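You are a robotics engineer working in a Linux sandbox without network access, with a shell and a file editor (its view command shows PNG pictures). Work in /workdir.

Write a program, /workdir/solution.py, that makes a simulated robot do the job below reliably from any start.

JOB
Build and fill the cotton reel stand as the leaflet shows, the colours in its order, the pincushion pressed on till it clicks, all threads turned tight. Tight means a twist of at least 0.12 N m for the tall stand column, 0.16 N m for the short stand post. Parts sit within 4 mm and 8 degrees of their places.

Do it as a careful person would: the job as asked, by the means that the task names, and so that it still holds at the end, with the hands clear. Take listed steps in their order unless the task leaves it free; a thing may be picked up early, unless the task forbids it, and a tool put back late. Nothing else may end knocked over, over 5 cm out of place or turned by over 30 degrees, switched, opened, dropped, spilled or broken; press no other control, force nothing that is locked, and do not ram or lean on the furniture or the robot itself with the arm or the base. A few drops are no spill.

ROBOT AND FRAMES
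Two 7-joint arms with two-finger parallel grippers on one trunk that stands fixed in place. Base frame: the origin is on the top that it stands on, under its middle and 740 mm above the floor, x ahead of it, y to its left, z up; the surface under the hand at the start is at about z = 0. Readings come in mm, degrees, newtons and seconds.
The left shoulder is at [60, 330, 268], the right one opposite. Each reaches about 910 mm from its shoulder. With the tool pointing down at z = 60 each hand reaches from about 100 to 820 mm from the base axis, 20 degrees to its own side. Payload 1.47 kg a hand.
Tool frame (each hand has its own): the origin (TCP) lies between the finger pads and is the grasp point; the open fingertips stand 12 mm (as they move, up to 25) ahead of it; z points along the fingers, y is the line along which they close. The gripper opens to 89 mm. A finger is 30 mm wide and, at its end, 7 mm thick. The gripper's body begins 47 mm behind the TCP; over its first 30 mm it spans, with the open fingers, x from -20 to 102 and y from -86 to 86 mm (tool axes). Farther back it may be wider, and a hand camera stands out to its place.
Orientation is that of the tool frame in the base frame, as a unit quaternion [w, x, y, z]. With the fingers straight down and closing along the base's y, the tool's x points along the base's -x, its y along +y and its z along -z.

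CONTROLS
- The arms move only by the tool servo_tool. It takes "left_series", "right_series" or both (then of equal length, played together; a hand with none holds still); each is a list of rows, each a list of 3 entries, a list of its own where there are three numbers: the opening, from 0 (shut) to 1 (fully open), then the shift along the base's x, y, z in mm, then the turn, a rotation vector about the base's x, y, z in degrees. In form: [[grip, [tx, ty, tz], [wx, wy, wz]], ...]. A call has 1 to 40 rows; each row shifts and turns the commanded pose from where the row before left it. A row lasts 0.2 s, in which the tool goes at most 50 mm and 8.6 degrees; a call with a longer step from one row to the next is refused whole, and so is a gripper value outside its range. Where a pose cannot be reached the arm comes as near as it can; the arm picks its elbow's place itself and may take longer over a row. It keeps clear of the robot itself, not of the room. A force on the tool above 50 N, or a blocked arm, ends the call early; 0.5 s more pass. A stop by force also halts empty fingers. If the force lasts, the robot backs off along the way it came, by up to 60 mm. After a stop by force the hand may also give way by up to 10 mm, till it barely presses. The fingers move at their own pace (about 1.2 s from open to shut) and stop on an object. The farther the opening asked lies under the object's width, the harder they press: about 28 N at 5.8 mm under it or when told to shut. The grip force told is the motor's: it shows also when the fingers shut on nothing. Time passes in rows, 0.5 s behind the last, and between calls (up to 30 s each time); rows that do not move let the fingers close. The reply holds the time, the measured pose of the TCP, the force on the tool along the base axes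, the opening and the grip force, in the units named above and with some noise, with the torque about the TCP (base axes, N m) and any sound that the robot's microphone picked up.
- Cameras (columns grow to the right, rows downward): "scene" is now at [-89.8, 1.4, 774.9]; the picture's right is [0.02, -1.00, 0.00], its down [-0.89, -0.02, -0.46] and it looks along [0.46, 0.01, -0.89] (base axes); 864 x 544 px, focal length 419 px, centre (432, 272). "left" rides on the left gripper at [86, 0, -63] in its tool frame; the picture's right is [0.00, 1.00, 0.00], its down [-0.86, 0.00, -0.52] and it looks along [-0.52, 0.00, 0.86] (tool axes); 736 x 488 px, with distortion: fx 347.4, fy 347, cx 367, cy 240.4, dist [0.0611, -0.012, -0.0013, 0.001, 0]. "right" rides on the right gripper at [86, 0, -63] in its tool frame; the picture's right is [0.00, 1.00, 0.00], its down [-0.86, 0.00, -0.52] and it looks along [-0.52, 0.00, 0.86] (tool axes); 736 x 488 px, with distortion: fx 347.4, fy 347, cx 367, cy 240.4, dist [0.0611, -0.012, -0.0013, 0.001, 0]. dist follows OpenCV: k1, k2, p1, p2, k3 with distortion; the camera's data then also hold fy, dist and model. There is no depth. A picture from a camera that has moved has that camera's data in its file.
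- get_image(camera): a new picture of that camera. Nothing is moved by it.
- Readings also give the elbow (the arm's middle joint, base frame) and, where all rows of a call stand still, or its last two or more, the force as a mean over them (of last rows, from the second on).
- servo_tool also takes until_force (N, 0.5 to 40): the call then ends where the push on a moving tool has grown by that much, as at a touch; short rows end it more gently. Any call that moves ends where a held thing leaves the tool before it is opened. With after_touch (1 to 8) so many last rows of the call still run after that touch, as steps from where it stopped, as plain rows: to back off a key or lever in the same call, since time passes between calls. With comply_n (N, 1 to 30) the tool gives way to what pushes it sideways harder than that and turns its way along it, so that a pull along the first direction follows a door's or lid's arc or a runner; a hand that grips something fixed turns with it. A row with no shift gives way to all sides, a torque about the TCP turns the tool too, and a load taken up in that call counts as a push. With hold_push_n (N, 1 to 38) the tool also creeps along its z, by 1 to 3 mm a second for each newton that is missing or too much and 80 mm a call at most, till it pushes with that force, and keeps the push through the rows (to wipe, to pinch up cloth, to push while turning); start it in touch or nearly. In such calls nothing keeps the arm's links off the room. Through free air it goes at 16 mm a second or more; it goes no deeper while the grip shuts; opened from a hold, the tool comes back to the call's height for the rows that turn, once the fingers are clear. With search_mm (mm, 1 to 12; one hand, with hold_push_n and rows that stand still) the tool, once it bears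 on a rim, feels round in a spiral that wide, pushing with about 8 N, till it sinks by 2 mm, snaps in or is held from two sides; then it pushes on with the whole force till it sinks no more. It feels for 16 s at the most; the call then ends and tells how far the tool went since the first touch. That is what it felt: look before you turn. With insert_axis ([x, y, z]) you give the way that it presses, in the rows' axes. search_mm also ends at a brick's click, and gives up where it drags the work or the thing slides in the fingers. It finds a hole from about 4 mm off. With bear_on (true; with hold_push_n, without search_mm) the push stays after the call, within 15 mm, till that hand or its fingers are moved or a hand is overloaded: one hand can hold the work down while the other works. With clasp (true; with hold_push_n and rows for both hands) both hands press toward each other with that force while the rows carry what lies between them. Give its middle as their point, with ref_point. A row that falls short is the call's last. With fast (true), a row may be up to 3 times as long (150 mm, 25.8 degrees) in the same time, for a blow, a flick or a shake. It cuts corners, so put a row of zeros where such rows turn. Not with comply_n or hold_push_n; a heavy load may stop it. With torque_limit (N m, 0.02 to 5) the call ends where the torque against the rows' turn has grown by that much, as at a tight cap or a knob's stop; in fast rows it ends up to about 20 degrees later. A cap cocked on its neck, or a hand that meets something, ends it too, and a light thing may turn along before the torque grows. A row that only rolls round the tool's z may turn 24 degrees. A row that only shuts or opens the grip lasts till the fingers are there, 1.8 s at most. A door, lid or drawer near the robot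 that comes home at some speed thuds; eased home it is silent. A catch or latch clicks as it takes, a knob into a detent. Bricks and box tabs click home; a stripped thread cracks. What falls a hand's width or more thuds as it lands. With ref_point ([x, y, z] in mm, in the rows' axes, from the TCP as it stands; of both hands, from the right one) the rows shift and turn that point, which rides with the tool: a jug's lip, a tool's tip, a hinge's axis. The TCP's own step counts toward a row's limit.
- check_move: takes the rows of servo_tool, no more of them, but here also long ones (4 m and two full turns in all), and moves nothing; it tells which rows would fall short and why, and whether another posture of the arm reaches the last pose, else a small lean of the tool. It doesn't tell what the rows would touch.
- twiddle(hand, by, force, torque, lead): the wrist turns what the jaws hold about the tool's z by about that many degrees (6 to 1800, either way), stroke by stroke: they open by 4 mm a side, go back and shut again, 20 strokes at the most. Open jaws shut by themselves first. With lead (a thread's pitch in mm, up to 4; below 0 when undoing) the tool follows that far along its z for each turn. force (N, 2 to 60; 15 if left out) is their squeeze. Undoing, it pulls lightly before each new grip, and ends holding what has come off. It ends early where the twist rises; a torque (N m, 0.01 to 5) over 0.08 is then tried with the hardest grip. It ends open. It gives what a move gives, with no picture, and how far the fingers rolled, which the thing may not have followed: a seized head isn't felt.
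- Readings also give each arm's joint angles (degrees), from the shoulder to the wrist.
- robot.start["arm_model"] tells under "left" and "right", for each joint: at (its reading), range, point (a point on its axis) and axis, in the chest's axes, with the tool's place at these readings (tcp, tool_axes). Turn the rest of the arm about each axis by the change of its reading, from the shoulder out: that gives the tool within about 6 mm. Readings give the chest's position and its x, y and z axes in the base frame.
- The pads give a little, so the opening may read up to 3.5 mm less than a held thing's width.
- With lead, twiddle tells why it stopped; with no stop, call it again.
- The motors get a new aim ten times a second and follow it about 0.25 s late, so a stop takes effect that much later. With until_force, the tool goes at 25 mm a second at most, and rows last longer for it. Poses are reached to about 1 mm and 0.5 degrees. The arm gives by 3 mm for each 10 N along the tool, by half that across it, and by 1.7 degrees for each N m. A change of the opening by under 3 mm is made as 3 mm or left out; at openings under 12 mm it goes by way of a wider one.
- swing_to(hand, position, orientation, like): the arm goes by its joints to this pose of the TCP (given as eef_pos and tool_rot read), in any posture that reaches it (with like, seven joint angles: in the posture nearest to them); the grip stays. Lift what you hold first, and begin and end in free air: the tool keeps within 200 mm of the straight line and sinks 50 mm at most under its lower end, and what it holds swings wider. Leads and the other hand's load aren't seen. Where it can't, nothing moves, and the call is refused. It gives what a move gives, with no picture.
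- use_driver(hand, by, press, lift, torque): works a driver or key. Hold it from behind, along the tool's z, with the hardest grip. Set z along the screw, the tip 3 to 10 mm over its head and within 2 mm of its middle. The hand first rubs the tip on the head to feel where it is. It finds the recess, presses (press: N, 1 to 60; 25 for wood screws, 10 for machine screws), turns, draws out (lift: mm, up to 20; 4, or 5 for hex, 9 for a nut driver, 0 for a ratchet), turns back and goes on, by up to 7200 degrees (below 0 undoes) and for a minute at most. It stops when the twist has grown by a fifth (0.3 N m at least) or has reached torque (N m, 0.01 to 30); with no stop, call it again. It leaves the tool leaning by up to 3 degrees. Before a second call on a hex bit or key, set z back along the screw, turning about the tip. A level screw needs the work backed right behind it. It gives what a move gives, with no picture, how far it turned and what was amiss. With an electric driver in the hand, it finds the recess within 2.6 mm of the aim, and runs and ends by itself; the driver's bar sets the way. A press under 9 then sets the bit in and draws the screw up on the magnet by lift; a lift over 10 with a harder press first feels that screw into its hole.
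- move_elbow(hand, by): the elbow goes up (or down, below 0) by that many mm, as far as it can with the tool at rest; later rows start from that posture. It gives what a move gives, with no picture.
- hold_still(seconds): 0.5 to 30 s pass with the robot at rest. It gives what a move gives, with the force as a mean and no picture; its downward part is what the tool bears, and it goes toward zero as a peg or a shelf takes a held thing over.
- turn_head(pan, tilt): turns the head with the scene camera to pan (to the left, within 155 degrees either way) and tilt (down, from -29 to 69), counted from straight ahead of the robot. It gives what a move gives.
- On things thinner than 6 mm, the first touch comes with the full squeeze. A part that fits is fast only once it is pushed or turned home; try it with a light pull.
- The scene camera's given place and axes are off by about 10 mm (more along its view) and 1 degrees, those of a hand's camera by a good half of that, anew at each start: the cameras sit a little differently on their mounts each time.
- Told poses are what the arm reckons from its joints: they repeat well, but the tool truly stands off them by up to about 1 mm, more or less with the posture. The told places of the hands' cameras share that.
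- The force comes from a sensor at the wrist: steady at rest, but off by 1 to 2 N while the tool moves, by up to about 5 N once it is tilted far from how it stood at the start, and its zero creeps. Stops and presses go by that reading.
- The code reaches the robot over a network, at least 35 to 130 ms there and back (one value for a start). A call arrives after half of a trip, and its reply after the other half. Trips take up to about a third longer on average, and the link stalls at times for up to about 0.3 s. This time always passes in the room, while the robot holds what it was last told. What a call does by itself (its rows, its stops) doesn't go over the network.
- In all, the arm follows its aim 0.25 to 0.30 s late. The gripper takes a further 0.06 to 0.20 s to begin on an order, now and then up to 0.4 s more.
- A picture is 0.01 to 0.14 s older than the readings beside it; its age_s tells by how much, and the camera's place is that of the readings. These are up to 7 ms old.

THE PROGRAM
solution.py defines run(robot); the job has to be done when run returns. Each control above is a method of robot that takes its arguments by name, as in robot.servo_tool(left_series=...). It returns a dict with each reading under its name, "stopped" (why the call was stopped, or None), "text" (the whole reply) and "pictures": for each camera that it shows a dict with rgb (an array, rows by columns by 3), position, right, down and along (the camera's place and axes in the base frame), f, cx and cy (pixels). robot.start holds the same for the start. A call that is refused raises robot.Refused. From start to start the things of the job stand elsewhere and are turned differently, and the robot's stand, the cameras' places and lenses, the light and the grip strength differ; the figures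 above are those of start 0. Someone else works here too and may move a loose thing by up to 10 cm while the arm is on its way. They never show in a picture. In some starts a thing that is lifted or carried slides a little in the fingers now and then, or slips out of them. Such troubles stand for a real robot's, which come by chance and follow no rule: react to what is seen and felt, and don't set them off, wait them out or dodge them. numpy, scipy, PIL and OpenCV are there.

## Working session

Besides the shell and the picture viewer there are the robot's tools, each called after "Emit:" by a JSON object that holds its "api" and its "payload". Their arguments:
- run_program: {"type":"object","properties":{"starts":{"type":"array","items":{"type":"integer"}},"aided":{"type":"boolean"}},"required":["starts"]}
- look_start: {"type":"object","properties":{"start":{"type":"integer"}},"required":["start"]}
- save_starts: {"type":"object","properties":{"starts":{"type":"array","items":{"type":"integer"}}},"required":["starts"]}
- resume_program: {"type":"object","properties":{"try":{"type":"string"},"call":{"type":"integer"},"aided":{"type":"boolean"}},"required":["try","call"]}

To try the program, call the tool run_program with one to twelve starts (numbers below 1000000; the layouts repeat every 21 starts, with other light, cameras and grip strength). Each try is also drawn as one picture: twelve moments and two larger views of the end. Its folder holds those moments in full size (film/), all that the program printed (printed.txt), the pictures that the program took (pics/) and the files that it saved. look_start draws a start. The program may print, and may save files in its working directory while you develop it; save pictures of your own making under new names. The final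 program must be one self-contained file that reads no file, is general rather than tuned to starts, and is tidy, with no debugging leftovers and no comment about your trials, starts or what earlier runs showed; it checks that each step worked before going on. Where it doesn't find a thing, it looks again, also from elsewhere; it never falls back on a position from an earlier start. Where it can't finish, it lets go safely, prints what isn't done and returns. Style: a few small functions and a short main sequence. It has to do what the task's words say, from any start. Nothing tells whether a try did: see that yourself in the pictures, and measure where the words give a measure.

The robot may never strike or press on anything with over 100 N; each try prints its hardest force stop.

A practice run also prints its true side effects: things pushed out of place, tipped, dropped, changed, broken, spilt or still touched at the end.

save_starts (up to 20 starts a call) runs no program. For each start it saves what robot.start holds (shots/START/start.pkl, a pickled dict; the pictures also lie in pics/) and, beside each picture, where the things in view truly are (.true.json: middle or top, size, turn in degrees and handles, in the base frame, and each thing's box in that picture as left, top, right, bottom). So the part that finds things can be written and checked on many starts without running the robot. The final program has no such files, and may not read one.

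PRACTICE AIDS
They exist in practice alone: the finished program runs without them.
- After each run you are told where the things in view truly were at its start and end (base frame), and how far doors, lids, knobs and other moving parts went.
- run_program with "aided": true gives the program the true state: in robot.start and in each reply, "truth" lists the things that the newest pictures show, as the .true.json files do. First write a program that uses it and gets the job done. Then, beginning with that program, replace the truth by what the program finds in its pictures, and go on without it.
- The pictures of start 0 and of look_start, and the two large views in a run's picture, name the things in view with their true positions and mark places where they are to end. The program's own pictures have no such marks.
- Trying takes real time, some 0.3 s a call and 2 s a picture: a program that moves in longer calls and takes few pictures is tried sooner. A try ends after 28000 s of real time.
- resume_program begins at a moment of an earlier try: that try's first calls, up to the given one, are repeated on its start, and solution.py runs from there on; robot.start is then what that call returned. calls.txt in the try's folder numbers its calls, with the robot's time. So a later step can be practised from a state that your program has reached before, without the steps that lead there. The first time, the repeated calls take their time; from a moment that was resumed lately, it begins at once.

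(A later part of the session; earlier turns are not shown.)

```bash
cd /workdir && wc -l src/*.py dev/*.py && cat src/a_shapes.py src/b_vision.py
```

```text
  194 src/a_shapes.py
  251 src/b_vision.py
  118 src/c_motion.py
   48 src/d_plan.py
  332 src/e_job.py
   40 dev/cal0.py
   19 dev/cal1.py
   27 dev/cal2.py
   15 dev/data.py
   30 dev/e1.py
   15 dev/e2.py
   26 dev/e3.py
   30 dev/e4.py
   38 dev/e5.py
   26 dev/e6.py
    6 dev/e7.py
   39 dev/e8.py
   52 dev/e9.py
   36 dev/hough.py
   11 dev/lay.py
   75 dev/m0.py
   48 dev/motion0.py
   11 dev/prof.py
   75 dev/rec.py
   24 dev/sumlog.py
   23 dev/t.py
   26 dev/th.py
    8 dev/th2.py
   13 dev/to.py
   39 dev/tp.py
    9 dev/track.py
   15 dev/tsurv.py
   46 dev/tv.py
   10 dev/tz.py
   18 dev/x_reach.py
   19 dev/x_survey.py
 1812 total
"""Builds and fills the cotton reel stand. Lengths are in mm and angles in degrees, in the base frame."""
from collections import Counter
from dataclasses import dataclass, field, replace
from typing import NamedTuple

import cv2
import numpy as np
from scipy.ndimage import minimum_filter1d, shift
from scipy.optimize import least_squares
from scipy.spatial.transform import Rotation

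X, Y, Z = np.eye(3)
STILL = np.zeros(3)


def wrap(angle, period=360):
    return (angle + period / 2) % period - period / 2


def heading(angle):
    angle = np.radians(angle)
    return np.stack([np.cos(angle), np.sin(angle), 0 * angle], -1)


def bearing(v):
    return np.degrees(np.arctan2(v[1], v[0]))


def unit(v):
    return v / (np.linalg.norm(v, axis=-1, keepdims=True) + 1e-9)


def apart(p, q):
    """Distance as seen from above."""
    return np.linalg.norm((p - q)[..., :2], axis=-1)


def turn(vector):
    return Rotation.from_rotvec(vector, degrees=True).as_matrix()


def turn_between(start, end):
    return Rotation.from_matrix(end @ start.T).as_rotvec(degrees=True)


def rotation_of(quaternion):
    return Rotation.from_quat(np.roll(quaternion, -1)).as_matrix()


def circle(z, r, n):
    return r * heading(np.arange(n) * 360 / n) + z * Z


# ---------------------------------------------------------------- what the things are like

# Darkest and lightest brightness, then red over green and yellow over blue: logarithms, relative to the table.
PAINTS = {
    "green": (-1.0, -0.1, -0.38, 0.25), "blue": (-1.0, -0.1, -0.30, -0.50),
    "yellow": (-0.7, 0.2, 0.17, 0.91), "red": (-1.0, -0.1, 0.73, 0.45),
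    "white": (0.25, 0.9, 0.03, 0.05), "pink": (-0.6, 0.3, 0.41, 0.10),
    "crimson": (-1.0, -0.2, 0.75, 0.30), "walnut": (-1.1, -0.3, 0.30, 0.38),
    "iron": (-0.9, -0.25, -0.18, 0.01), "beech": (-0.25, 0.2, 0.21, 0.41), "brass": (-1.0, 0.5, 0.22, 0.85),
}
FOOT_TOP, HOLE_CIRCLE, PLATE_CIRCLE = 20, 64, 32.5
CORNERS = heading(45 + 90 * np.arange(4))
RINGS = HOLE_CIRCLE * CORNERS + FOOT_TOP * Z
SLOTS = np.outer([-51, -17, 17, 51], X) + 5 * Z


class Shape:
    """Turned bodies side by side. Each is (place, profile, rims), with profile and rims as (height, radius).

    Spots are points that show its colour; the halo lies round them and shows another."""

    def __init__(self, *bodies, spots, period=0):
        self.period = period    # it looks the same after a turn by this much; 0 if it is round
        self.bodies = [(place, *np.array(profile, float).T) for place, profile, _ in bodies]
        self.height = max(z[-1] for _, z, _ in self.bodies)
        self.radius = self.span = max(np.linalg.norm(place) + r.max() for place, _, r in self.bodies)
        self.spots = np.vstack([circle(z, r, 12) for z, r in spots])
        self.halo = np.vstack([circle(z, self.radius + 7, 12) for z, _ in spots])
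        rims, skin = [], []
        for place, _, circles in bodies:
            for z, r in circles:
                ring = circle(0, r, int(np.clip(2.5 * r, 16, 80)))
                rims.append(np.stack([place + ring + z * Z, np.cross(Z, unit(ring))]))
        for place, zs, rs in self.bodies:
            for z in np.arange(zs[0] + 1, zs[-1], 2.5):
                low, r, high = np.interp([z - 0.5, z, z + 0.5], zs, rs)
                skin.append(np.stack([place + circle(z, r, 36), unit(circle(low - high, 1, 36))]))
        self.rim, self.tangent = np.hstack(rims)
        self.skin, self.normal = np.hstack(skin)
        self.hull = np.vstack([self.rim, self.spots, self.skin[::7]])

    def contains(self, points):
        return np.any([apart(points, place) < np.interp(points[..., 2], z, r, 0, 0) - 0.2
                       for place, z, r in self.bodies], 0)


class Box(Shape):
    def __init__(self, length, width, height):
        self.half = np.array([length, width, height]) / 2
        self.period, self.height, self.radius, self.span = 180, height, width / 2, length / 2
        corners = np.array([(-1, -1, 0), (1, -1, 0), (1, 1, 0), (-1, 1, 0)]) * self.half
        sides = np.roll(corners, -1, 0) - corners
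        edge = np.vstack([corners + k * sides for k in np.arange(0, 1, 0.05)])
        self.rim, self.tangent = np.vstack([edge, edge + height * Z]), np.tile(unit(sides), (40, 1))
        self.spots, self.halo = 0.7 * edge[::3] + height * Z, edge[::3] * [1.2, 1.7, 0] + height / 2 * Z
        self.skin = self.normal = np.empty((0, 3))
        self.hull = np.vstack([self.rim, self.spots])

    def contains(self, points):
        return (np.abs(points - self.height / 2 * Z) < self.half - 0.2).all(-1)


def rod(radius, low, high, place=STILL):
    """A round bar with a bevelled tip."""
    return place, [(low, radius), (high - 1.5, radius), (high, radius - 1.2)], [(low, radius), (high, radius - 1.2)]


def reel(radius, height, bore):
    def both_ends(end):
        return end + [(height - z, r) for z, r in end[::-1]]

    profile = both_ends([(0, radius), (3.5, radius), (3.6, radius - 0.7)])
    rims = both_ends([(1.2, bore), (0, bore + 2.2), (0, radius - 1.3), (0.7, radius), (3.8, radius - 0.7)])
    return Shape((STILL, profile, rims), spots=[(height, 0.66 * radius)])


FOOT = Shape((STILL, [(0, 87), (10, 87), (19, 83.6), (FOOT_TOP, 82)], [(0, 87), (10, 87), (19, 83.6)]),
             *[(HOLE_CIRCLE * c, [(19, 1), (19.1, 1)], [(FOOT_TOP, 3.9), (FOOT_TOP, 6.6)]) for c in CORNERS],
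             spots=[(FOOT_TOP, 45), (FOOT_TOP, 76)], period=90)
COLUMN = Shape((STILL, [(0, 17.8), (7, 17.8), (25, 10.3), (35, 13), (45, 10.3), (52, 12.9), (85, 12.9)],
                [(0.5, 17.8), (83.7, 12.9), (85, 11.7)]), rod(4.1, 85, 122), spots=[(10, 9), (45, 7), (80, 9)])
PIN = Shape(rod(3.3, 1.7, 64), spots=[(30, 1.5), (45, 1.5), (60, 1.5)])
PLATE = Shape((STILL, [(0, 45.6), (8, 45.6), (8.1, 13.4), (26, 13.4)], [(0, 45.6), (8, 45.6), (25.5, 13.4), (26, 4.6)]),
              *[rod(2.6, 8, 42, PLATE_CIRCLE * c) for c in CORNERS], spots=[(8, 22), (8, 39)], period=90)
POST = Shape((STILL, [(0, 12.3), (14, 11.8), (20.5, 8.5), (26, 12.2), (32, 12.6), (51, 12.6), (52, 11.4)],
              [(0.9, 12.3), (50.6, 12.6), (52, 11.4)]), rod(3.9, 52, 61), spots=[(8, 8), (28, 8), (48, 8)])
CUSHION = Shape((STILL, [(0, 5), (2.4, 21), (10, 21), (11, 18), (16, 20.3), (21, 21), (26, 20.3), (30, 18), (34, 13.5), (37, 6)],
                 [(3.5, 20.8), (14.4, 19.9)]), spots=[(24, 14), (33, 6)])
LARGE_REEL, SMALL_REEL, BLOCK = reel(15.8, 42, 4.2), reel(11.5, 28, 3.7), Box(140, 40, 22)
ARM_BASE = Shape((STILL, [(0, 63), (10, 63), (11, 46), (330, 46)], [(0, 63)]), spots=[(10, 55)])
HEAD_POLE = Shape((STILL, [(0, 55), (130, 50), (131, 28), (600, 28)], [(0, 55)]), spots=[(130, 40)])


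@dataclass(eq=False)
class Thing:
    name: str
    shape: Shape
    paint: str
    grasp: float = 0    # height of the grasp point over its underside
    width: float = 0    # its width there
    p: np.ndarray = field(default_factory=STILL.copy)    # middle of its underside
    R: np.ndarray = field(default_factory=lambda: np.eye(3))
    riders: list = field(default_factory=list)    # the things that stand on it

    def world(self, points):
        return self.p + points @ self.R.T

    def local(self, points):
        return (points - self.p) @ self.R

    def move(self, p, R):
        for rider in self.riders:
            rider.move(p + R @ self.local(rider.p), R @ self.R.T @ rider.R)
        self.p, self.R = p, R

    def at(self, p, R=None):
        """A copy of it, moved there."""
        copy = replace(self, riders=[replace(rider) for rider in self.riders])
        copy.move(p, self.R if R is None else R)
        return copy


CAMERA = np.array([86, 0, -63])    # in the tool frame
PAD = 12    # from the TCP to where the pads bear on a part


def hand_boxes(width):
    """The hand as boxes (x from, to; |y| from, to; z from, to) in the tool frame, the fingers first."""
    gap = width / 2
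    tip = np.sqrt(55 ** 2 - (gap - 9) ** 2) - 30
    return [(-16, 16, gap, gap + 7, tip - 42, tip), (-9, 9, gap, gap + 13, tip - 42, tip - 9),
            (-14, 14, gap, gap + 18, tip - 72, tip - 42), (-7, 7, gap, gap + 32, tip - 72, tip - 50),
            (-7, 7, gap, 53 + 0.4 * width, -80, tip - 62), (-26, 26, 0, 50, -80, -47), (-38, 38, 0, 52, -130, -80),
            (-58, -35, 0, 16, -124, -78), (38, 80, 0, 8, -120, -92), (72, 112, 0, 22, -102, -55),
            (-50, 50, 0, 50, -300, -130)]


def hand_corners(width):
    """The eight corners of each of these boxes, and of its mirror image."""
    return np.array([[(x, side * y, z) for x in box[:2] for y in box[2:4] for z in box[4:]]
                     for box in hand_boxes(width) for side in (-1, 1)])


# ---------------------------------------------------------------- seeing


def tints_of(logs):
    """Brightness and hue of each pixel relative to the grey table around it."""
    tints = cv2.transform(logs, np.float32([[1 / 3, 1 / 3, 1 / 3], [1, -1, 0], [0.5, 0.5, -1]]))
    small = cv2.resize(tints, None, fx=0.125, fy=0.125, interpolation=cv2.INTER_AREA)
    pale = (np.hypot(small[..., 1], small[..., 2]) < 0.3) & (small[..., 0] > np.percentile(small[..., 0], 50))
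    grey = np.median(small[pale], 0) if pale.any() else np.float32([5, 0, 0])
    off = small - grey
    table = np.float32((np.hypot(off[..., 1], off[..., 2]) < 0.12) & (off[..., 0] > -0.5))[..., None]
    light = cv2.GaussianBlur(off * table, (0, 0), 5) / (cv2.GaussianBlur(table, (0, 0), 5)[..., None] + 0.02)
    return tints - grey - cv2.resize(light, tints.shape[1::-1])


def edges_of(logs):
    """Strength of the colour edges, as vectors at twice the angle of their normals."""
    dx, dy = (cv2.Sobel(logs, -1, *order, scale=1 / 8) for order in ((1, 0), (0, 1)))
    edges = np.dstack([(dx * dx - dy * dy).mean(2), 2 * (dx * dy).mean(2)])
    strength = np.sqrt(np.linalg.norm(edges, axis=2, keepdims=True)) + 1e-6
    return edges / (strength * (strength + 0.06))


def likeness(tints, paint):
    dark, light, red, yellow = PAINTS[paint]
    hue = np.hypot(tints[..., 1] - red, tints[..., 2] - yellow) / (0.06 + 0.13 * np.hypot(red, yellow))
    shade = (tints[..., 0] - np.clip(tints[..., 0], dark, light)) / 0.1
    return np.exp(-(hue ** 2 + shade ** 2) / 2)


def unhidden(points, eye, things):
    """Which of the points are behind none of the things, as seen from the eye."""
    rays = points + np.geomspace(2.2, 150, 28)[:, None, None] * unit(eye - points)
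    seen = np.ones(len(points), bool)
    for thing in things:
        near = seen & (apart(rays, thing.p).min(0) < apart(thing.world(thing.shape.hull), thing.p).max())
        seen[near] = ~thing.shape.contains(thing.local(rays[:, near])).any(0)
    return seen


class View:
    """A picture of a hand's camera, with where it was taken from."""

    def __init__(self, arm, picture):
        self.arm, self.width = arm, arm.width
        self.p, self.R = arm.p, arm.R
        self.focal, self.centre = np.array([picture["f"], picture["fy"]]), np.array([picture["cx"], picture["cy"]])
        self.dist, self.told_axes = picture["dist"], np.array([picture[k] for k in ("right", "down", "along")]).T
        logs = np.log(cv2.GaussianBlur(np.float32(picture["rgb"]), (0, 0), 0.7) + 12)
        self.tints, self.edges = tints_of(logs), edges_of(logs)
        self.soft_edges = cv2.GaussianBlur(self.edges, (0, 0), 2.5)
        self.mount(arm.mount)
        self.mask_fingers()

    def mount(self, error):
        self.eye = self.p + self.R @ (CAMERA + error[:3])
        self.axes = self.told_axes @ turn(error[3:])

    def mask_fingers(self):
        clear = np.ones(self.tints.shape[:2], np.uint8)
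        for corners in hand_corners(self.width)[:12]:
            cv2.fillConvexPoly(clear, cv2.convexHull(np.int32(self.pixels(self.p + corners @ self.R.T))), 0)
        self.clear = np.float32(cv2.erode(clear, np.ones((7, 7)), borderValue=0))

    def pixels(self, points):
        local = (points - self.eye) @ self.axes
        depth = np.maximum(local[..., 2], 10)
        x, y = local[..., 0] / depth, local[..., 1] / depth
        k1, k2, p1, p2, _ = self.dist
        r2 = np.minimum(x * x + y * y, 3)
        scale = 1 + r2 * (k1 + k2 * r2) + 2 * (p1 * y + p2 * x)
        return np.stack([x * scale + p2 * r2, y * scale + p1 * r2], -1) * self.focal + self.centre

    def read(self, layer, points):
        """The layer's values where a table of points is seen; zero outside the picture."""
        return cv2.remap(layer, np.float32(self.pixels(points)), None, cv2.INTER_LINEAR)

    def shows(self, points, things=()):
        """Which of the points are in the picture, and behind neither the fingers nor these things."""
        _, across, ahead = ((points - self.p) @ self.R).T
        between = (np.abs(across) < self.width / 2 - 1) & (np.abs(ahead) < 25) & (apart(points, self.p) < 50)
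        seen = between | (self.read(self.clear, points[None])[0] > 0.99)
        seen[seen] = unhidden(points[seen], self.eye, things)
        return seen

    def outline(self, things, others):
        """Points on the visible edges of the things, and the edges expected there."""
        points, along = [], []
        for thing in things:
            shape = thing.shape
            ray = unit(thing.local(self.eye) - shape.skin)
            front = ((ray * shape.normal).sum(1) > -0.087 * apart(ray, STILL)).reshape(-1, 36)
            inner = minimum_filter1d(front, 3, 0, mode="nearest") & minimum_filter1d(front, 3, 1, mode="wrap")
            grazed = (front & ~inner).ravel()
            points.append(thing.world(np.vstack([shape.rim, shape.skin[grazed]])))
            along.append(np.vstack([shape.tangent, np.cross(shape.normal, ray)[grazed]]) @ thing.R.T)
        points, along = np.vstack(points), np.vstack(along)
        dx, dy = unit(self.pixels(points + along) - self.pixels(points)).T
        seen = self.shows(points, [*things, *others])
        return points[seen], np.stack([dy * dy - dx * dx, -2 * dx * dy], 1)[seen]


class Match(NamedTuple):
    """A thing as fitted to pictures, and how well its edges and its colour agree with them, from 0 to 1."""
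    thing: Thing
    edge: float = 0
    colour: float = 0

    @property
    def worth(self):
        return self.edge + 0.5 * self.colour

    @property
    def good(self):
        return self.edge > 0.27 and self.colour > 0.03


def fit(thing, views, others, shifts, turns=(), pivot=None, bias=0.02):
    """Moves a copy of the thing by at most these shifts and turns, till it agrees best with the views."""
    pivot = thing.p if pivot is None else pivot
    moves = np.array([[*s, *STILL] for s in shifts] + [[*STILL, *t] for t in turns])
    spots, halo = thing.world(thing.shape.spots), thing.world(thing.shape.halo)
    clues = [(view, *view.outline([thing, *thing.riders], others), view.shows(spots, others + thing.riders))
             for view in views]
    clues = [clue for clue in clues if len(clue[1]) > 15]
    if not clues:
        return Match(thing)

    def moved(points, tries):
        move = tries @ moves
        return pivot + move[:, None, :3] + (points - pivot) @ turn(-move[:, 3:])

    def agreement(tries, soft=False):
        edge, colour = [], [np.zeros((len(tries), 1))]
        for view, points, expected, shown in clues:
            edge.append((view.read(view.soft_edges if soft else view.edges, moved(points, tries)) * expected).sum(2))
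            inside, around = (likeness(view.read(view.tints, moved(p, tries)), thing.paint) for p in (spots, halo))
            colour.append(inside[:, shown] - 0.7 * around.mean(1, keepdims=True))
        return np.hstack(edge).mean(1), np.hstack(colour).mean(1)

    chance = np.random.default_rng(0)
    tries = chance.uniform(-1, 1, (100 * len(moves) ** 2, len(moves)))
    tries[0] = 0
    for step in range(9):
        edge, colour = agreement(tries, soft=step < 2)
        best = tries[np.argsort(bias * (tries ** 2).sum(1) - edge - 0.4 * 0.7 ** step * colour)[:12]]
        spread = np.cov(best.T, bias=True) + (0.06 * 0.6 ** step) ** 2 * np.eye(len(moves))
        tries = np.vstack([best, chance.multivariate_normal(best[:3].mean(0), spread, 30 * len(moves)).clip(-1, 1)])
    (edge,), (colour,) = agreement(best[:1])
    return Match(thing.at(moved(thing.p[None], best[:1])[0, 0], turn((best[0] @ moves)[3:]) @ thing.R), edge, colour)


def fit_standing(thing, views, others, within):
    return fit(thing, views, others, [within * X, within * Y], [10 * Z] if thing.shape.period else [])


def fit_held(part, view, others):
    """How the part sits in the fingers: as it was gripped, unless it has plainly slid or swung between the pads."""
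    across, pads = view.R[:, 1], view.p + PAD * view.R[:, 2]
    level = np.cross(Z, across)
    kept = fit(part, [view], others, [2 * level, 1.5 * across], [3 * Z] if part.shape.period else [])
    slid = max((fit(kept.thing.at(kept.thing.p - down * Z), [view], others, [5 * level, 7 * Z], [15 * across], pads)
                for down in (2, 13, 24)), key=lambda match: match.edge)
    slid = fit(slid.thing, [view], others, [2 * level, across, 2 * Z], [3 * across], pads)
    return slid if slid.edge > max(kept.edge + 0.06, 0.33) else kept


def nearest_views(thing, views, others, count):
    spots = thing.world(thing.shape.spots)
    worth = [view.shows(spots, others).mean() ** 2 / np.linalg.norm(view.eye - thing.p) for view in views]
    return [views[k] for k in np.argsort(worth)[::-1][:count] if worth[k] > 0]


def candidates(thing, views, others, region):
    """The places in the region, away from the others, where the views show the thing's colour; the best first."""
    (x0, y0), (x1, y1) = region
    grid = np.mgrid[x0:x1:3, y0:y1:3, 0:1].transpose(1, 2, 3, 0)[:, :, 0].astype(float)
    votes, weights = 0, 1e-6
    for view in views:
        for z in np.unique(thing.shape.spots[:, 2]):
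            weight = view.read(view.clear, grid + z * Z) / ((grid - view.eye) ** 2).sum(2)
            votes = votes + weight * likeness(view.read(view.tints, grid + z * Z), thing.paint)
            weights = weights + weight
    votes = cv2.GaussianBlur(votes / weights, (0, 0), thing.shape.span / 6 if thing.shape.period else 0.6)
    if not thing.shape.period:
        inside, around = ([shift(votes, -p[:2] / 3, order=1, mode="nearest") for p in points]
                          for points in (thing.shape.spots, thing.shape.halo))
        votes = np.percentile(inside, 30, 0) - np.percentile(around, 70, 0)
    for other in others:
        votes[apart(grid, other.p) < other.shape.radius + 6] = 0
    while votes.max() > 0.01:
        place = grid[np.unravel_index(votes.argmax(), votes.shape)]
        yield place
        votes[apart(grid, place) < thing.shape.radius + 8] = 0


def detect(thing, views, others, region):
    """The best match for the thing, standing somewhere in the region."""
    best, period = Match(thing), thing.shape.period or 15
    for count, place in zip(range(12), candidates(thing, views, others, region)):
        near = nearest_views(thing.at(place), views, others, 3)
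        for yaw in range(0, period, 15):
            match = fit_standing(thing.at(place, turn(wrap(yaw, period) * Z) @ thing.R), near, others, 14)
            best = max(best, match, key=lambda m: m.worth)
        if best.good and count >= (1 if thing.shape.period else 3):
            break
    return fit_standing(best.thing, nearest_views(best.thing, views, others, 4), others, 4) if best.edge else best


def ring_near(place, view, within):
    """The pixel of the brass ring that the view shows near this place, if it shows one."""
    reach = within + 9
    patch = np.mgrid[-reach:reach + 0.1:0.25, -reach:reach + 0.1:0.25, 0:1].transpose(1, 2, 3, 0)[:, :, 0]
    inner = slice(4 * within, -4 * within)
    ring = cv2.GaussianBlur(np.float32(np.abs(apart(patch[inner, inner], STILL) - 5.3) < 1.3), (0, 0), 1.5)
    match = cv2.matchTemplate(view.read(view.tints, place + patch)[..., 2].clip(-0.1, 0.7), ring, cv2.TM_CCOEFF_NORMED)
    if match.max() > 0.6 and view.shows(place + circle(0, 9, 8)).all():
        return view.pixels(place + [*np.array(np.unravel_index(match.argmax(), match.shape)) / 4 - within, 0])


def calibrate(arm, views, foot):
    """Works out how the arm's camera sits on its mount, from the brass rings of the foot as seen from all round.

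    A guess holds the foot's shift and turn, then the mount's. Returns the foot, or None if the views disagree."""

    def assume(guess):
        for view in views:
            view.mount(guess[3:])
        return foot.at(foot.p + [*guess[:2], 0], turn(guess[2] * Z) @ foot.R)

    def sightings(guess, within):
        places = assume(guess).world(RINGS)
        return [(view, k, pixel) for view in views for k in range(4)
                if (pixel := ring_near(places[k], view, within)) is not None]

    def misfit(guess, seen):
        places = assume(guess).world(RINGS)
        return np.concatenate([view.pixels(places[k]) - pixel for view, k, pixel in seen] + [guess[3:] / 60])

    guess = max((np.r_[0, 0, yaw, arm.mount] for yaw in range(0, 90, 15)), key=lambda g: len(sightings(g, 18)))
    for within, noise in ((21, 2), (5, 0.4)):
        seen = sightings(guess, within)
        guess = least_squares(misfit, guess, loss="cauchy", f_scale=noise, args=[seen]).x
    if len(seen) < 12 or np.percentile(np.abs(misfit(guess, seen)), 85) > 1.2:
        return None
    arm.mount, foot = guess[3:], assume(guess)
    for view in views:
        view.mask_fingers()
    return foot
```

```bash
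cd /workdir && cat src/c_motion.py src/d_plan.py
```

```text
# ---------------------------------------------------------------- moving

TRAVEL_HEIGHT, FULL_OPENING, WRIST = 300, 88.7, 247


class Trouble(Exception):
    """Something did not go as planned."""


def tool(facing, pitch=0):
    """Fingers down, with the camera on the side given by facing; pitch leans the hand over to that side."""
    return turn(facing * Z) @ np.diag([1., -1, -1]) @ turn(-pitch * Y)


class Arm:
    def __init__(self, robot, hand):
        self.robot, self.hand = robot, hand
        self.shoulder = np.add(robot.start["chest position"], robot.start["arm_model"][hand]["point"][0])
        self.side = np.sign(self.shoulder[1])
        self.opening, self.load, self.mount, self.sounds = FULL_OPENING, None, np.zeros(6), ""
        self.read(robot.start)

    def read(self, reply):
        """Takes in the readings, and returns why the call was stopped, if it was."""
        p, R = np.array(reply[self.hand + "_eef_pos"]), rotation_of(reply[self.hand + "_tool_rot"])
        if self.load:
            self.load.move(p + R @ self.R.T @ (self.load.p - self.p), R @ self.R.T @ self.load.R)
        self.p, self.R, self.width = p, R, reply[self.hand + "_grip_width"]
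        self.twist = reply[self.hand + "_torque"][2]
        self.sounds += str(reply.get("heard") or "")
        if self.load and self.width < self.load.width - 3.6:
            lost, self.load = self.load, None
            raise Trouble(f"the {lost.name} slipped out of the fingers")
        return reply["stopped"]

    def row(self, shift=STILL, spin=STILL):
        return [self.opening / FULL_OPENING, shift.tolist(), spin.tolist()]

    def play(self, rows, **options):
        return self.read(self.robot.servo_tool(**{self.hand + "_series": rows}, **options))

    def grip(self, opening):
        self.opening = opening
        self.play([self.row()])

    def release(self, width):
        self.load = None
        self.grip(width + 9)

    def line(self, p, R=None, step=45, **options):
        """Goes straight to this pose. With until_force, returns whether it touched something on the way."""
        spin = STILL if R is None else turn_between(self.R, R)
        count = int(max(np.linalg.norm(p - self.p) / step, np.linalg.norm(spin) / 8)) + 1
        row = self.row((p - self.p) / count, spin / count)
        for done in range(0, count, 40):
            stopped = self.play([row] * min(40, count - done), **options)
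            if stopped and not options:
                raise Trouble(f"the {self.hand} arm was {stopped}")
            if stopped:
                return True
        return False

    def bring(self, place, spin=np.eye(3), **options):
        """Shifts the load to this place, and turns it."""
        return self.line(place + spin @ (self.p - self.load.p), spin @ self.R, **options)

    def posture(self, p, R):
        """For this pose: the wrist's distance and bearing from the shoulder, and the roll of the hand."""
        wrist = p - WRIST * R[:, 2] - self.shoulder
        return np.linalg.norm(wrist), bearing(wrist), wrap(bearing(R[:, 1]) + 90 - bearing(wrist))

    def outward(self, azimuth, radius, z):
        return self.shoulder * [1, 1, 0] + radius * heading(azimuth) + z * Z

    def swing(self, p, R):
        _, azimuth, roll = self.posture(p, R)
        like = [-self.side * azimuth, -15, 0, 120, 0, 75, self.side * roll]
        quaternion = np.roll(Rotation.from_matrix(R).as_quat(), 1)
        stopped = self.read(self.robot.swing_to(hand=self.hand, position=p.tolist(), orientation=quaternion.tolist(),
                                                like=np.array(like).tolist()))
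        if stopped:
            raise Trouble(f"the {self.hand} arm was {stopped}")

    def rise(self):
        if self.p[2] < TRAVEL_HEIGHT - 30:
            self.line(self.p + (TRAVEL_HEIGHT - self.p[2]) * Z)

    def travel(self, p, R):
        """Goes high over everything to this pose; on a long way round, the arm is drawn in. False if it can't."""
        self.rise()
        start, end = self.posture(self.p, self.R)[1], self.posture(p, R)[1]
        try:
            for azimuth in np.linspace(start, end, int(abs(end - start) / 80) + 2)[1:-1]:
                self.swing(self.outward(azimuth, 400, TRAVEL_HEIGHT), turn((azimuth - end) * Z) @ R)
            self.swing(p, R)
        except self.robot.Refused:
            return False
        return True

    def get_over(self, p, R):
        """Goes to where the tool can sink straight to this pose. False if it can't."""
        if not self.travel(p + (TRAVEL_HEIGHT - p[2]) * Z, R):
            return False
        verdict = self.robot.check_move(**{self.hand + "_series": [self.row((p - self.p) / 8)] * 8})
        return "every row is in reach" in verdict["text"]

    def park(self):
        if self.side * self.posture(self.p, self.R)[1] < 100:
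            azimuth = 115 * self.side
            if not self.travel(self.outward(azimuth, 450, 330), tool(azimuth)):
                self.line(self.outward(self.posture(self.p, self.R)[1], 330, TRAVEL_HEIGHT))
                self.travel(self.outward(azimuth, 450, 330), tool(azimuth))

    def look(self):
        self.read(self.robot.hold_still(seconds=0.5))
        return View(self, self.robot.get_image(camera=self.hand)["pictures"][self.hand])


# ---------------------------------------------------------------- choosing how to hold a part


def grip_pose(part, facing, pitch):
    """The tool's pose for this grip. At any pitch the fingertips stay as far from the part's underside."""
    R, lean = part.R @ tool(facing, pitch), np.radians(pitch)
    return part.world((part.grasp - PAD + 13 * (np.cos(lean) - 1) + 16 * abs(np.sin(lean))) * Z) - PAD * R[:, 2], R


def placing_poses(part, goal, p, R):
    """The poses in which a tool that holds the part from p, R has it at the goal."""
    for yaw in range(0, 360, part.shape.period or 15):
        carried = goal.R @ turn(yaw * Z) @ part.R.T
        yield goal.p + carried @ (p - part.p), carried @ R


def righting(part, goal):
    """The least turn that stands the part as it is to stand at the goal."""
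    yaw = wrap(bearing(goal.R[:, 0]) - bearing(part.R[:, 0]), part.shape.period) if part.shape.period else 0
    return turn(yaw * Z) @ turn(np.degrees(np.cross(part.R[:, 2], Z)))


def clearance(p, R, opening, things):
    boxes = np.array(hand_boxes(opening)).reshape(-1, 1, 3, 2)
    points = (np.vstack([thing.world(thing.shape.hull) for thing in things]) - p) @ R
    points[:, 1] = np.abs(points[:, 1])
    points = points[apart(points, STILL) < 135]
    return np.linalg.norm(np.maximum(boxes[..., 0] - points, points - boxes[..., 1]).clip(0), axis=2).min(initial=50)


def awkwardness(arm, p, R, part, opening, others, far):
    """0 for an easy pose at the part; infinite if it is out of reach or the hand would hit something.

    Beyond x = far stands the leaflet, leaning back."""
    reach, azimuth, roll = arm.posture(p, R)
    high_reach = arm.posture(p + (TRAVEL_HEIGHT - p[2]) * Z, R)[0]
    if reach < 175 or max(reach, high_reach) > 695 or abs(roll) > 160 or abs(azimuth) > 150:
        return np.inf
    corners = p + hand_corners(opening).reshape(-1, 3) @ R.T
    room = min(clearance(p, R, opening, others), (far + 0.4 * corners[:, 2] - corners[:, 0]).min())
    if min(room, corners[:, 2].min(), clearance(p, R, opening, [part])) < 1.5:
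        return np.inf
    crowding = max(0, 240 - apart(np.array([p, p - WRIST * R[:, 2]]), arm.shoulder * [1, -1, 1]).min())
    hidden = 1 - unhidden(part.world(part.shape.spots), p + R @ CAMERA, others).mean()
    return (max(0, 14 - room) / 3 + max(0, abs(reach - 440) - 170) / 25 + (roll / 110) ** 2 + reach / 600
            + (crowding / 15) ** 2 + 4 * hidden)
```

```bash
cd /workdir && cat src/e_job.py
```

```text
# ---------------------------------------------------------------- the job

class Step(NamedTuple):
    part: Thing
    support: Thing
    seat: np.ndarray    # where the part's underside ends, in the support's frame
    depth: float    # how far above that it first meets the support
    proud: float = 0    # how far above it the part rests till it is turned or pressed home
    twist: float = 0    # N m that make its thread tight


def leaflet(foot, pins):
    """The steps of the leaflet. The corners count anticlockwise from the far left one."""
    column = Thing("tall stand column", COLUMN, "walnut", 80, 25.5)
    plate = Thing("upper tier plate", PLATE, "walnut", 35, 26.7)
    post = Thing("short stand post", POST, "walnut", 52, 24.9)
    cushion = Thing("pincushion", CUSHION, "crimson", 28, 42)
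    large = {0: "green", 3: "blue", 2: "yellow", 1: "red"}
    small = {0: "white", 3: "pink", 2: "white", 1: "pink"}
    return [
        Step(column, foot, FOOT_TOP * Z, 12, 4.6, 0.12),
        *[Step(pins[k], foot, HOLE_CIRCLE * CORNERS[k] + 6 * Z, 14) for k in range(4)],
        *[Step(Thing(f"large {paint} reel", LARGE_REEL, paint, 44, 31.6), pins[k], 14 * Z, 50)
          for k, paint in large.items()],
        Step(plate, column, 85 * Z, 37),
        Step(post, column, 111.5 * Z, 10.5, 4.8, 0.16),
        *[Step(Thing(f"small {paint} reel", SMALL_REEL, paint, 34, 22.9), plate, PLATE_CIRCLE * CORNERS[k] + 8 * Z, 34)
          for k, paint in small.items()],
        Step(cushion, post, 52 * Z, 9, 1.2),
    ]


# Where to try in turn, along and across the camera's view, when a part lands beside its place.
FEELERS = np.array([(0, 0), (1.2, 0), (-1.2, 0), (0, 1.2), (0, -1.2), (1.8, 1), (-1.8, -1), (1.8, -1), (-1.8, 1)])


def around(thing):
    """The region within which someone may have moved the thing."""
    return thing.p[:2] - 130, thing.p[:2] + 130


class Job:
    def __init__(self, robot):
        self.arms = [Arm(robot, "left"), Arm(robot, "right")]
        self.fixtures = [Thing("head pole", HEAD_POLE, "iron"),
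                         *[Thing("arm base", ARM_BASE, "white", p=arm.shoulder * [1, 1, 0]) for arm in self.arms]]
        pins = [Thing("brass pin", PIN, "brass", 63, 6.7, slot) for slot in SLOTS]
        self.foot, self.block = Thing("foot", FOOT, "iron"), Thing("pin block", BLOCK, "beech", riders=pins)
        self.steps = leaflet(self.foot, pins[:])
        self.found, self.far, self.tried = [], 475, Counter()

    def others(self, *things):
        """All that is known to stand on the table, but for these things and their riders."""
        return [thing for base in self.fixtures + self.found if base not in things
                for thing in (base, *base.riders) if thing not in things]

    def use(self, arm):
        for other in self.arms:
            if other is not arm:
                other.park()

    # ------------------------------------------------------------ finding

    def look_round(self, turned=0, radius=410):
        views = []
        for arm, azimuths in zip(self.arms, ((-60, -12, 35), (35, -12, -60))):
            self.use(arm)
            for azimuth in (np.array(azimuths) + turned) * arm.side:
                if arm.travel(arm.outward(azimuth, radius, 330), tool(azimuth, -15)):
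                    views.append(arm.look())
        return views

    def circle_foot(self, arm):
        self.use(arm)
        azimuth = bearing(self.foot.p - arm.shoulder)
        p = arm.outward(azimuth, np.clip(apart(self.foot.p, arm.shoulder), 240, 530), 0)
        if not arm.travel(p + 300 * Z, tool(azimuth - 110)):
            raise Trouble("the hand cannot get over the foot")
        for roll, z, pitch in ((-110, 280, 0), (-55, 180, 0), (0, 260, -20), (0, 180, 0), (55, 180, 0),
                               (110, 180, 0), (110, 280, 0)):
            arm.line(p + z * Z, tool(azimuth + roll, pitch))
            yield arm.look()

    def survey(self):
        """Finds the foot, calibrates both cameras on it and finds the parts."""
        views = self.look_round()
        self.accept(self.foot, detect(self.foot, views, self.fixtures, ((60, -450), (480, 450))))
        for arm in self.arms[::-1]:
            views += self.circle_foot(arm)
            foot = calibrate(arm, [view for view in views if view.arm is arm], self.foot)
            if foot is None:
                raise Trouble("the rings of the foot are not to be seen")
            self.foot.move(foot.p, turn(wrap(bearing(foot.R[:, 0]), 90) * Z))
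        parts = [step.part for step in self.steps if step.part.shape is not PIN]
        for thing in sorted([self.block, *parts], key=lambda t: -t.shape.span * t.shape.height):
            match = detect(thing, views, self.others(thing), self.table())
            if match.good:
                self.accept(thing, match)
                self.far = max(self.far, thing.p[0] + thing.shape.radius + 20)

    def table(self):
        return (-40, self.foot.p[1] - 500), (570, self.foot.p[1] + 500)

    def accept(self, thing, match):
        thing.move(match.thing.p, match.thing.R)
        if thing not in self.others():
            self.found.append(thing)

    def search(self, thing):
        for turned, radius in ((0, 410), (20, 300), (-15, 500)):
            match = detect(thing, self.look_round(turned, radius), self.others(thing), self.table())
            if match.good:
                return self.accept(thing, match)
        raise Trouble(f"the {thing.name} is not to be found")

    def still_there(self, thing, view):
        """Measures the thing again. If it has been moved, finds it anew and returns False."""
        others, before = self.others(thing), thing.p
        match = fit_standing(thing, [view], others, 5)
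        if not match.good:
            match = detect(thing, [view], others, around(thing))
        if match.good:
            self.accept(thing, match)
        else:
            self.search(thing)
        return match.good and apart(thing.p, before) < 8

    # ------------------------------------------------------------ fetching

    def goal(self, step):
        lead = 2.5 if step.part.shape is PLATE else 0    # tightening the post takes the plate back by as much
        return step.part.at(step.support.world(step.seat), turn(lead * Z) @ self.foot.R)

    def placings(self, arm, part, goal, p, R):
        """The poses in which the arm, holding the part from p, R, can set it at the goal; the easiest first."""
        others = self.others(part)
        poses = [(awkwardness(arm, *pose, goal, part.width + 9, others, self.far), *pose)
                 for pose in placing_poses(part, goal, p, R)]
        return sorted((pose for pose in poses if pose[0] < np.inf), key=lambda pose: pose[0])

    def grips(self, part, goal):
        """The grips with which an arm can take the part and set it at the goal; the easiest first."""
        grips, others = [], self.others(part)
        stiffness = 0.2 if part.shape in (LARGE_REEL, SMALL_REEL) else 0.6
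        for arm in self.arms:
            for pitch in (0, 15, 30, -15):
                placings = self.placings(arm, part, goal, *grip_pose(part, 0, pitch))
                facings = range(0, 360, part.shape.period or 15) if placings else ()
                costs = [(awkwardness(arm, *grip_pose(part, facing, pitch), part, part.width + 14, others, self.far),
                          facing) for facing in facings]
                grips += [(cost + placings[0][0] + abs(pitch) * stiffness + self.tried[part, arm, pitch] ** 2,
                           arm, facing, pitch) for cost, facing in sorted(costs)[:5] if cost < np.inf]
        return [grip[1:] for grip in sorted(grips, key=lambda grip: grip[0])]

    def hover(self, part, goal):
        """Brings a hand down to just over the part, and returns the arm and the pose in which to grip."""
        holder = self.block if part in self.block.riders else part
        if holder not in self.found:
            self.search(holder)
        for arm, facing, pitch in self.grips(part, goal):
            self.use(arm)
            if arm.get_over(*grip_pose(part, facing, pitch)):
                break
        else:
            raise Trouble(f"no hand can get at the {part.name}")
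        arm.opening = part.width + 14
        for height in (95, max(35, part.shape.height - part.grasp + 32)):
            p, R = grip_pose(part, facing, pitch)
            arm.line(p + height * Z, R)
            view = arm.look()
            if not self.still_there(holder, view):
                raise Trouble(f"the {holder.name} has been moved")
            if holder is not part:
                self.accept(part, fit_standing(part, [view], self.others(part), 2))
        self.tried[part, arm, pitch] += 1
        return arm, *grip_pose(part, facing, pitch)

    def fetch(self, part, goal):
        arm, p, R = self.hover(part, goal)
        if arm.line(p + 8 * Z, R, step=5, until_force=5) or arm.line(p, step=4, until_force=5):
            raise Trouble(f"the fingers met something beside the {part.name}")
        arm.grip(0)
        if abs(arm.width - part.width) > 3:
            arm.release(max(arm.width, part.width))
            raise Trouble(f"the fingers missed the {part.name}")
        part.move(part.p + (arm.p - part.p) @ arm.R[:, 1] * arm.R[:, 1], part.R)
        if part in self.block.riders:
            self.block.riders.remove(part)
            self.found.append(part)
        arm.load = part
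        arm.line(arm.p + 30 * Z, step=10)
        return arm

    # ------------------------------------------------------------ fitting

    def watch(self, arm):
        """Measures how the part is held and where the stand is, and returns the view."""
        view = arm.look()
        self.accept(arm.load, fit_held(arm.load, view, self.others(arm.load)))
        if not self.still_there(self.foot, view):
            raise Trouble("the stand has been moved")
        return view

    def aim(self, arm, step):
        """Carries the part over its place, and measures what it is to go on."""
        part, support = step.part, step.support
        for _, p, R in self.placings(arm, part, self.goal(step), arm.p, arm.R):
            if arm.get_over(p, R):
                break
        else:
            raise Trouble(f"the hand cannot bring the {part.name} to its place")
        arm.line(p + (step.depth + max(42, 2.8 * part.shape.radius)) * Z, R)
        view = self.watch(arm)
        if support is not self.foot:
            match = self.fit_seated(support, view)
            if match.edge > 0.27:
                self.accept(support, match)

    def fit_seated(self, part, view):
        if part.shape is PIN:
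            return fit(part, [view], self.others(part), [], [4 * X, 4 * Y])
        return fit_standing(part, [view], self.others(part), 4)

    def enter(self, arm, step, force):
        """Feels for the mouth of the part's seat, and returns how far beside the expected place it was."""
        part, across = step.part, arm.R[:, 1]
        mouth = step.support.world(step.seat + step.depth * Z)
        for offset in FEELERS @ np.array([np.cross(Z, across), across]):
            arm.bring(mouth + offset + 14 * Z, righting(part, self.goal(step)))
            arm.bring(mouth + offset + 4 * Z, step=4)
            arm.bring(mouth + offset - 7 * Z, step=2, until_force=force)
            if part.p[2] < mouth[2] - 3:
                return offset
            arm.line(arm.p + 16 * Z, step=8)
            self.watch(arm)
        raise Trouble(f"the {part.name} does not go in")

    def insert(self, arm, step):
        part, force = step.part, 3 if step.part.shape is PIN else 7
        offset, rest = self.enter(arm, step, force), step.support.world(step.seat + step.proud * Z)
        for _ in range(3):
            if part.p[2] > rest[2] + 1.5:
                arm.bring(rest + offset - 4 * Z, step=4, until_force=force + 3)
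        if part.p[2] > rest[2] + 2.5:
            raise Trouble(f"the {part.name} does not go home")
        if not self.still_there(self.foot, arm.look()):
            raise Trouble("the stand has been moved")

    def recentre(self, arm, part):
        """Opens the fingers round the part that rests on its seat, and sets them straight."""
        arm.release(part.width)
        arm.line(part.p + part.grasp * Z, tool(bearing(arm.R[:, 1]) + 90), step=5)

    def screw(self, arm, step):
        part = step.part
        self.recentre(arm, part)
        for _ in range(4):
            if arm.read(arm.robot.twiddle(hand=arm.hand, by=1800, force=20, torque=0.28, lead=1.25)):
                break
        slack, twists = arm.twist, []
        arm.grip(0)
        while len(twists) < 4 or max(twists) < step.twist + 0.05:
            if len(twists) == 15:
                raise Trouble(f"the {part.name} does not get tight")
            arm.play([arm.row(spin=-2 * Z), arm.row(), arm.row()])
            twists.append(arm.twist - slack)

    def press(self, arm, step):
        self.recentre(arm, step.part)
        arm.grip(0)
        for force in (26, 32, 38):
            arm.line(arm.p - 20 * Z, step=2, until_force=force)
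            if "snap" in arm.sounds or "click" in arm.sounds:
                return
        raise Trouble(f"the {step.part.name} does not click")

    def glimpses(self, arm):
        """Views of what is under the hand: from here, then from other sides."""
        yield arm.look()
        p, facing = arm.p, bearing(arm.R[:, 1]) + 90
        for turned in (90, -90, 180):
            if arm.travel(p + (TRAVEL_HEIGHT - p[2]) * Z, tool(facing + turned)):
                yield arm.look()

    def confirm(self, arm, step):
        """Lets go of the part, and sees that it stays in its place."""
        part = step.part
        arm.release(part.width)
        arm.line(arm.p + 30 * Z, step=15)
        arm.line(arm.p + 55 * Z)
        self.found.remove(part)
        for view in self.glimpses(arm):
            self.still_there(self.foot, view)
            match = self.fit_seated(self.goal(step), view)
            if match.good:
                part.move(match.thing.p, match.thing.R)
                return self.foot.riders.append(part)
        raise Trouble(f"the {part.name} is not in its place")

    def do(self, step):
        arm = next((arm for arm in self.arms if arm.load), None) or self.fetch(step.part, self.goal(step))
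        self.aim(arm, step)
        arm.sounds = ""
        self.insert(arm, step)
        if step.twist:
            self.screw(arm, step)
        elif step.proud:
            self.press(arm, step)
        self.confirm(arm, step)


def persist(action, *arguments, tries=5):
    for _ in range(tries):
        try:
            action(*arguments)
            return True
        except Trouble as trouble:
            print(trouble)
    return False


def run(robot):
    job = Job(robot)
    left = job.steps[:]
    if persist(job.survey):
        while left and persist(job.do, left[0]):
            left.pop(0)
    for arm in job.arms:
        arm.park()
    print("not done: " + ", ".join(step.part.name for step in left) if left else "the stand is built")
```

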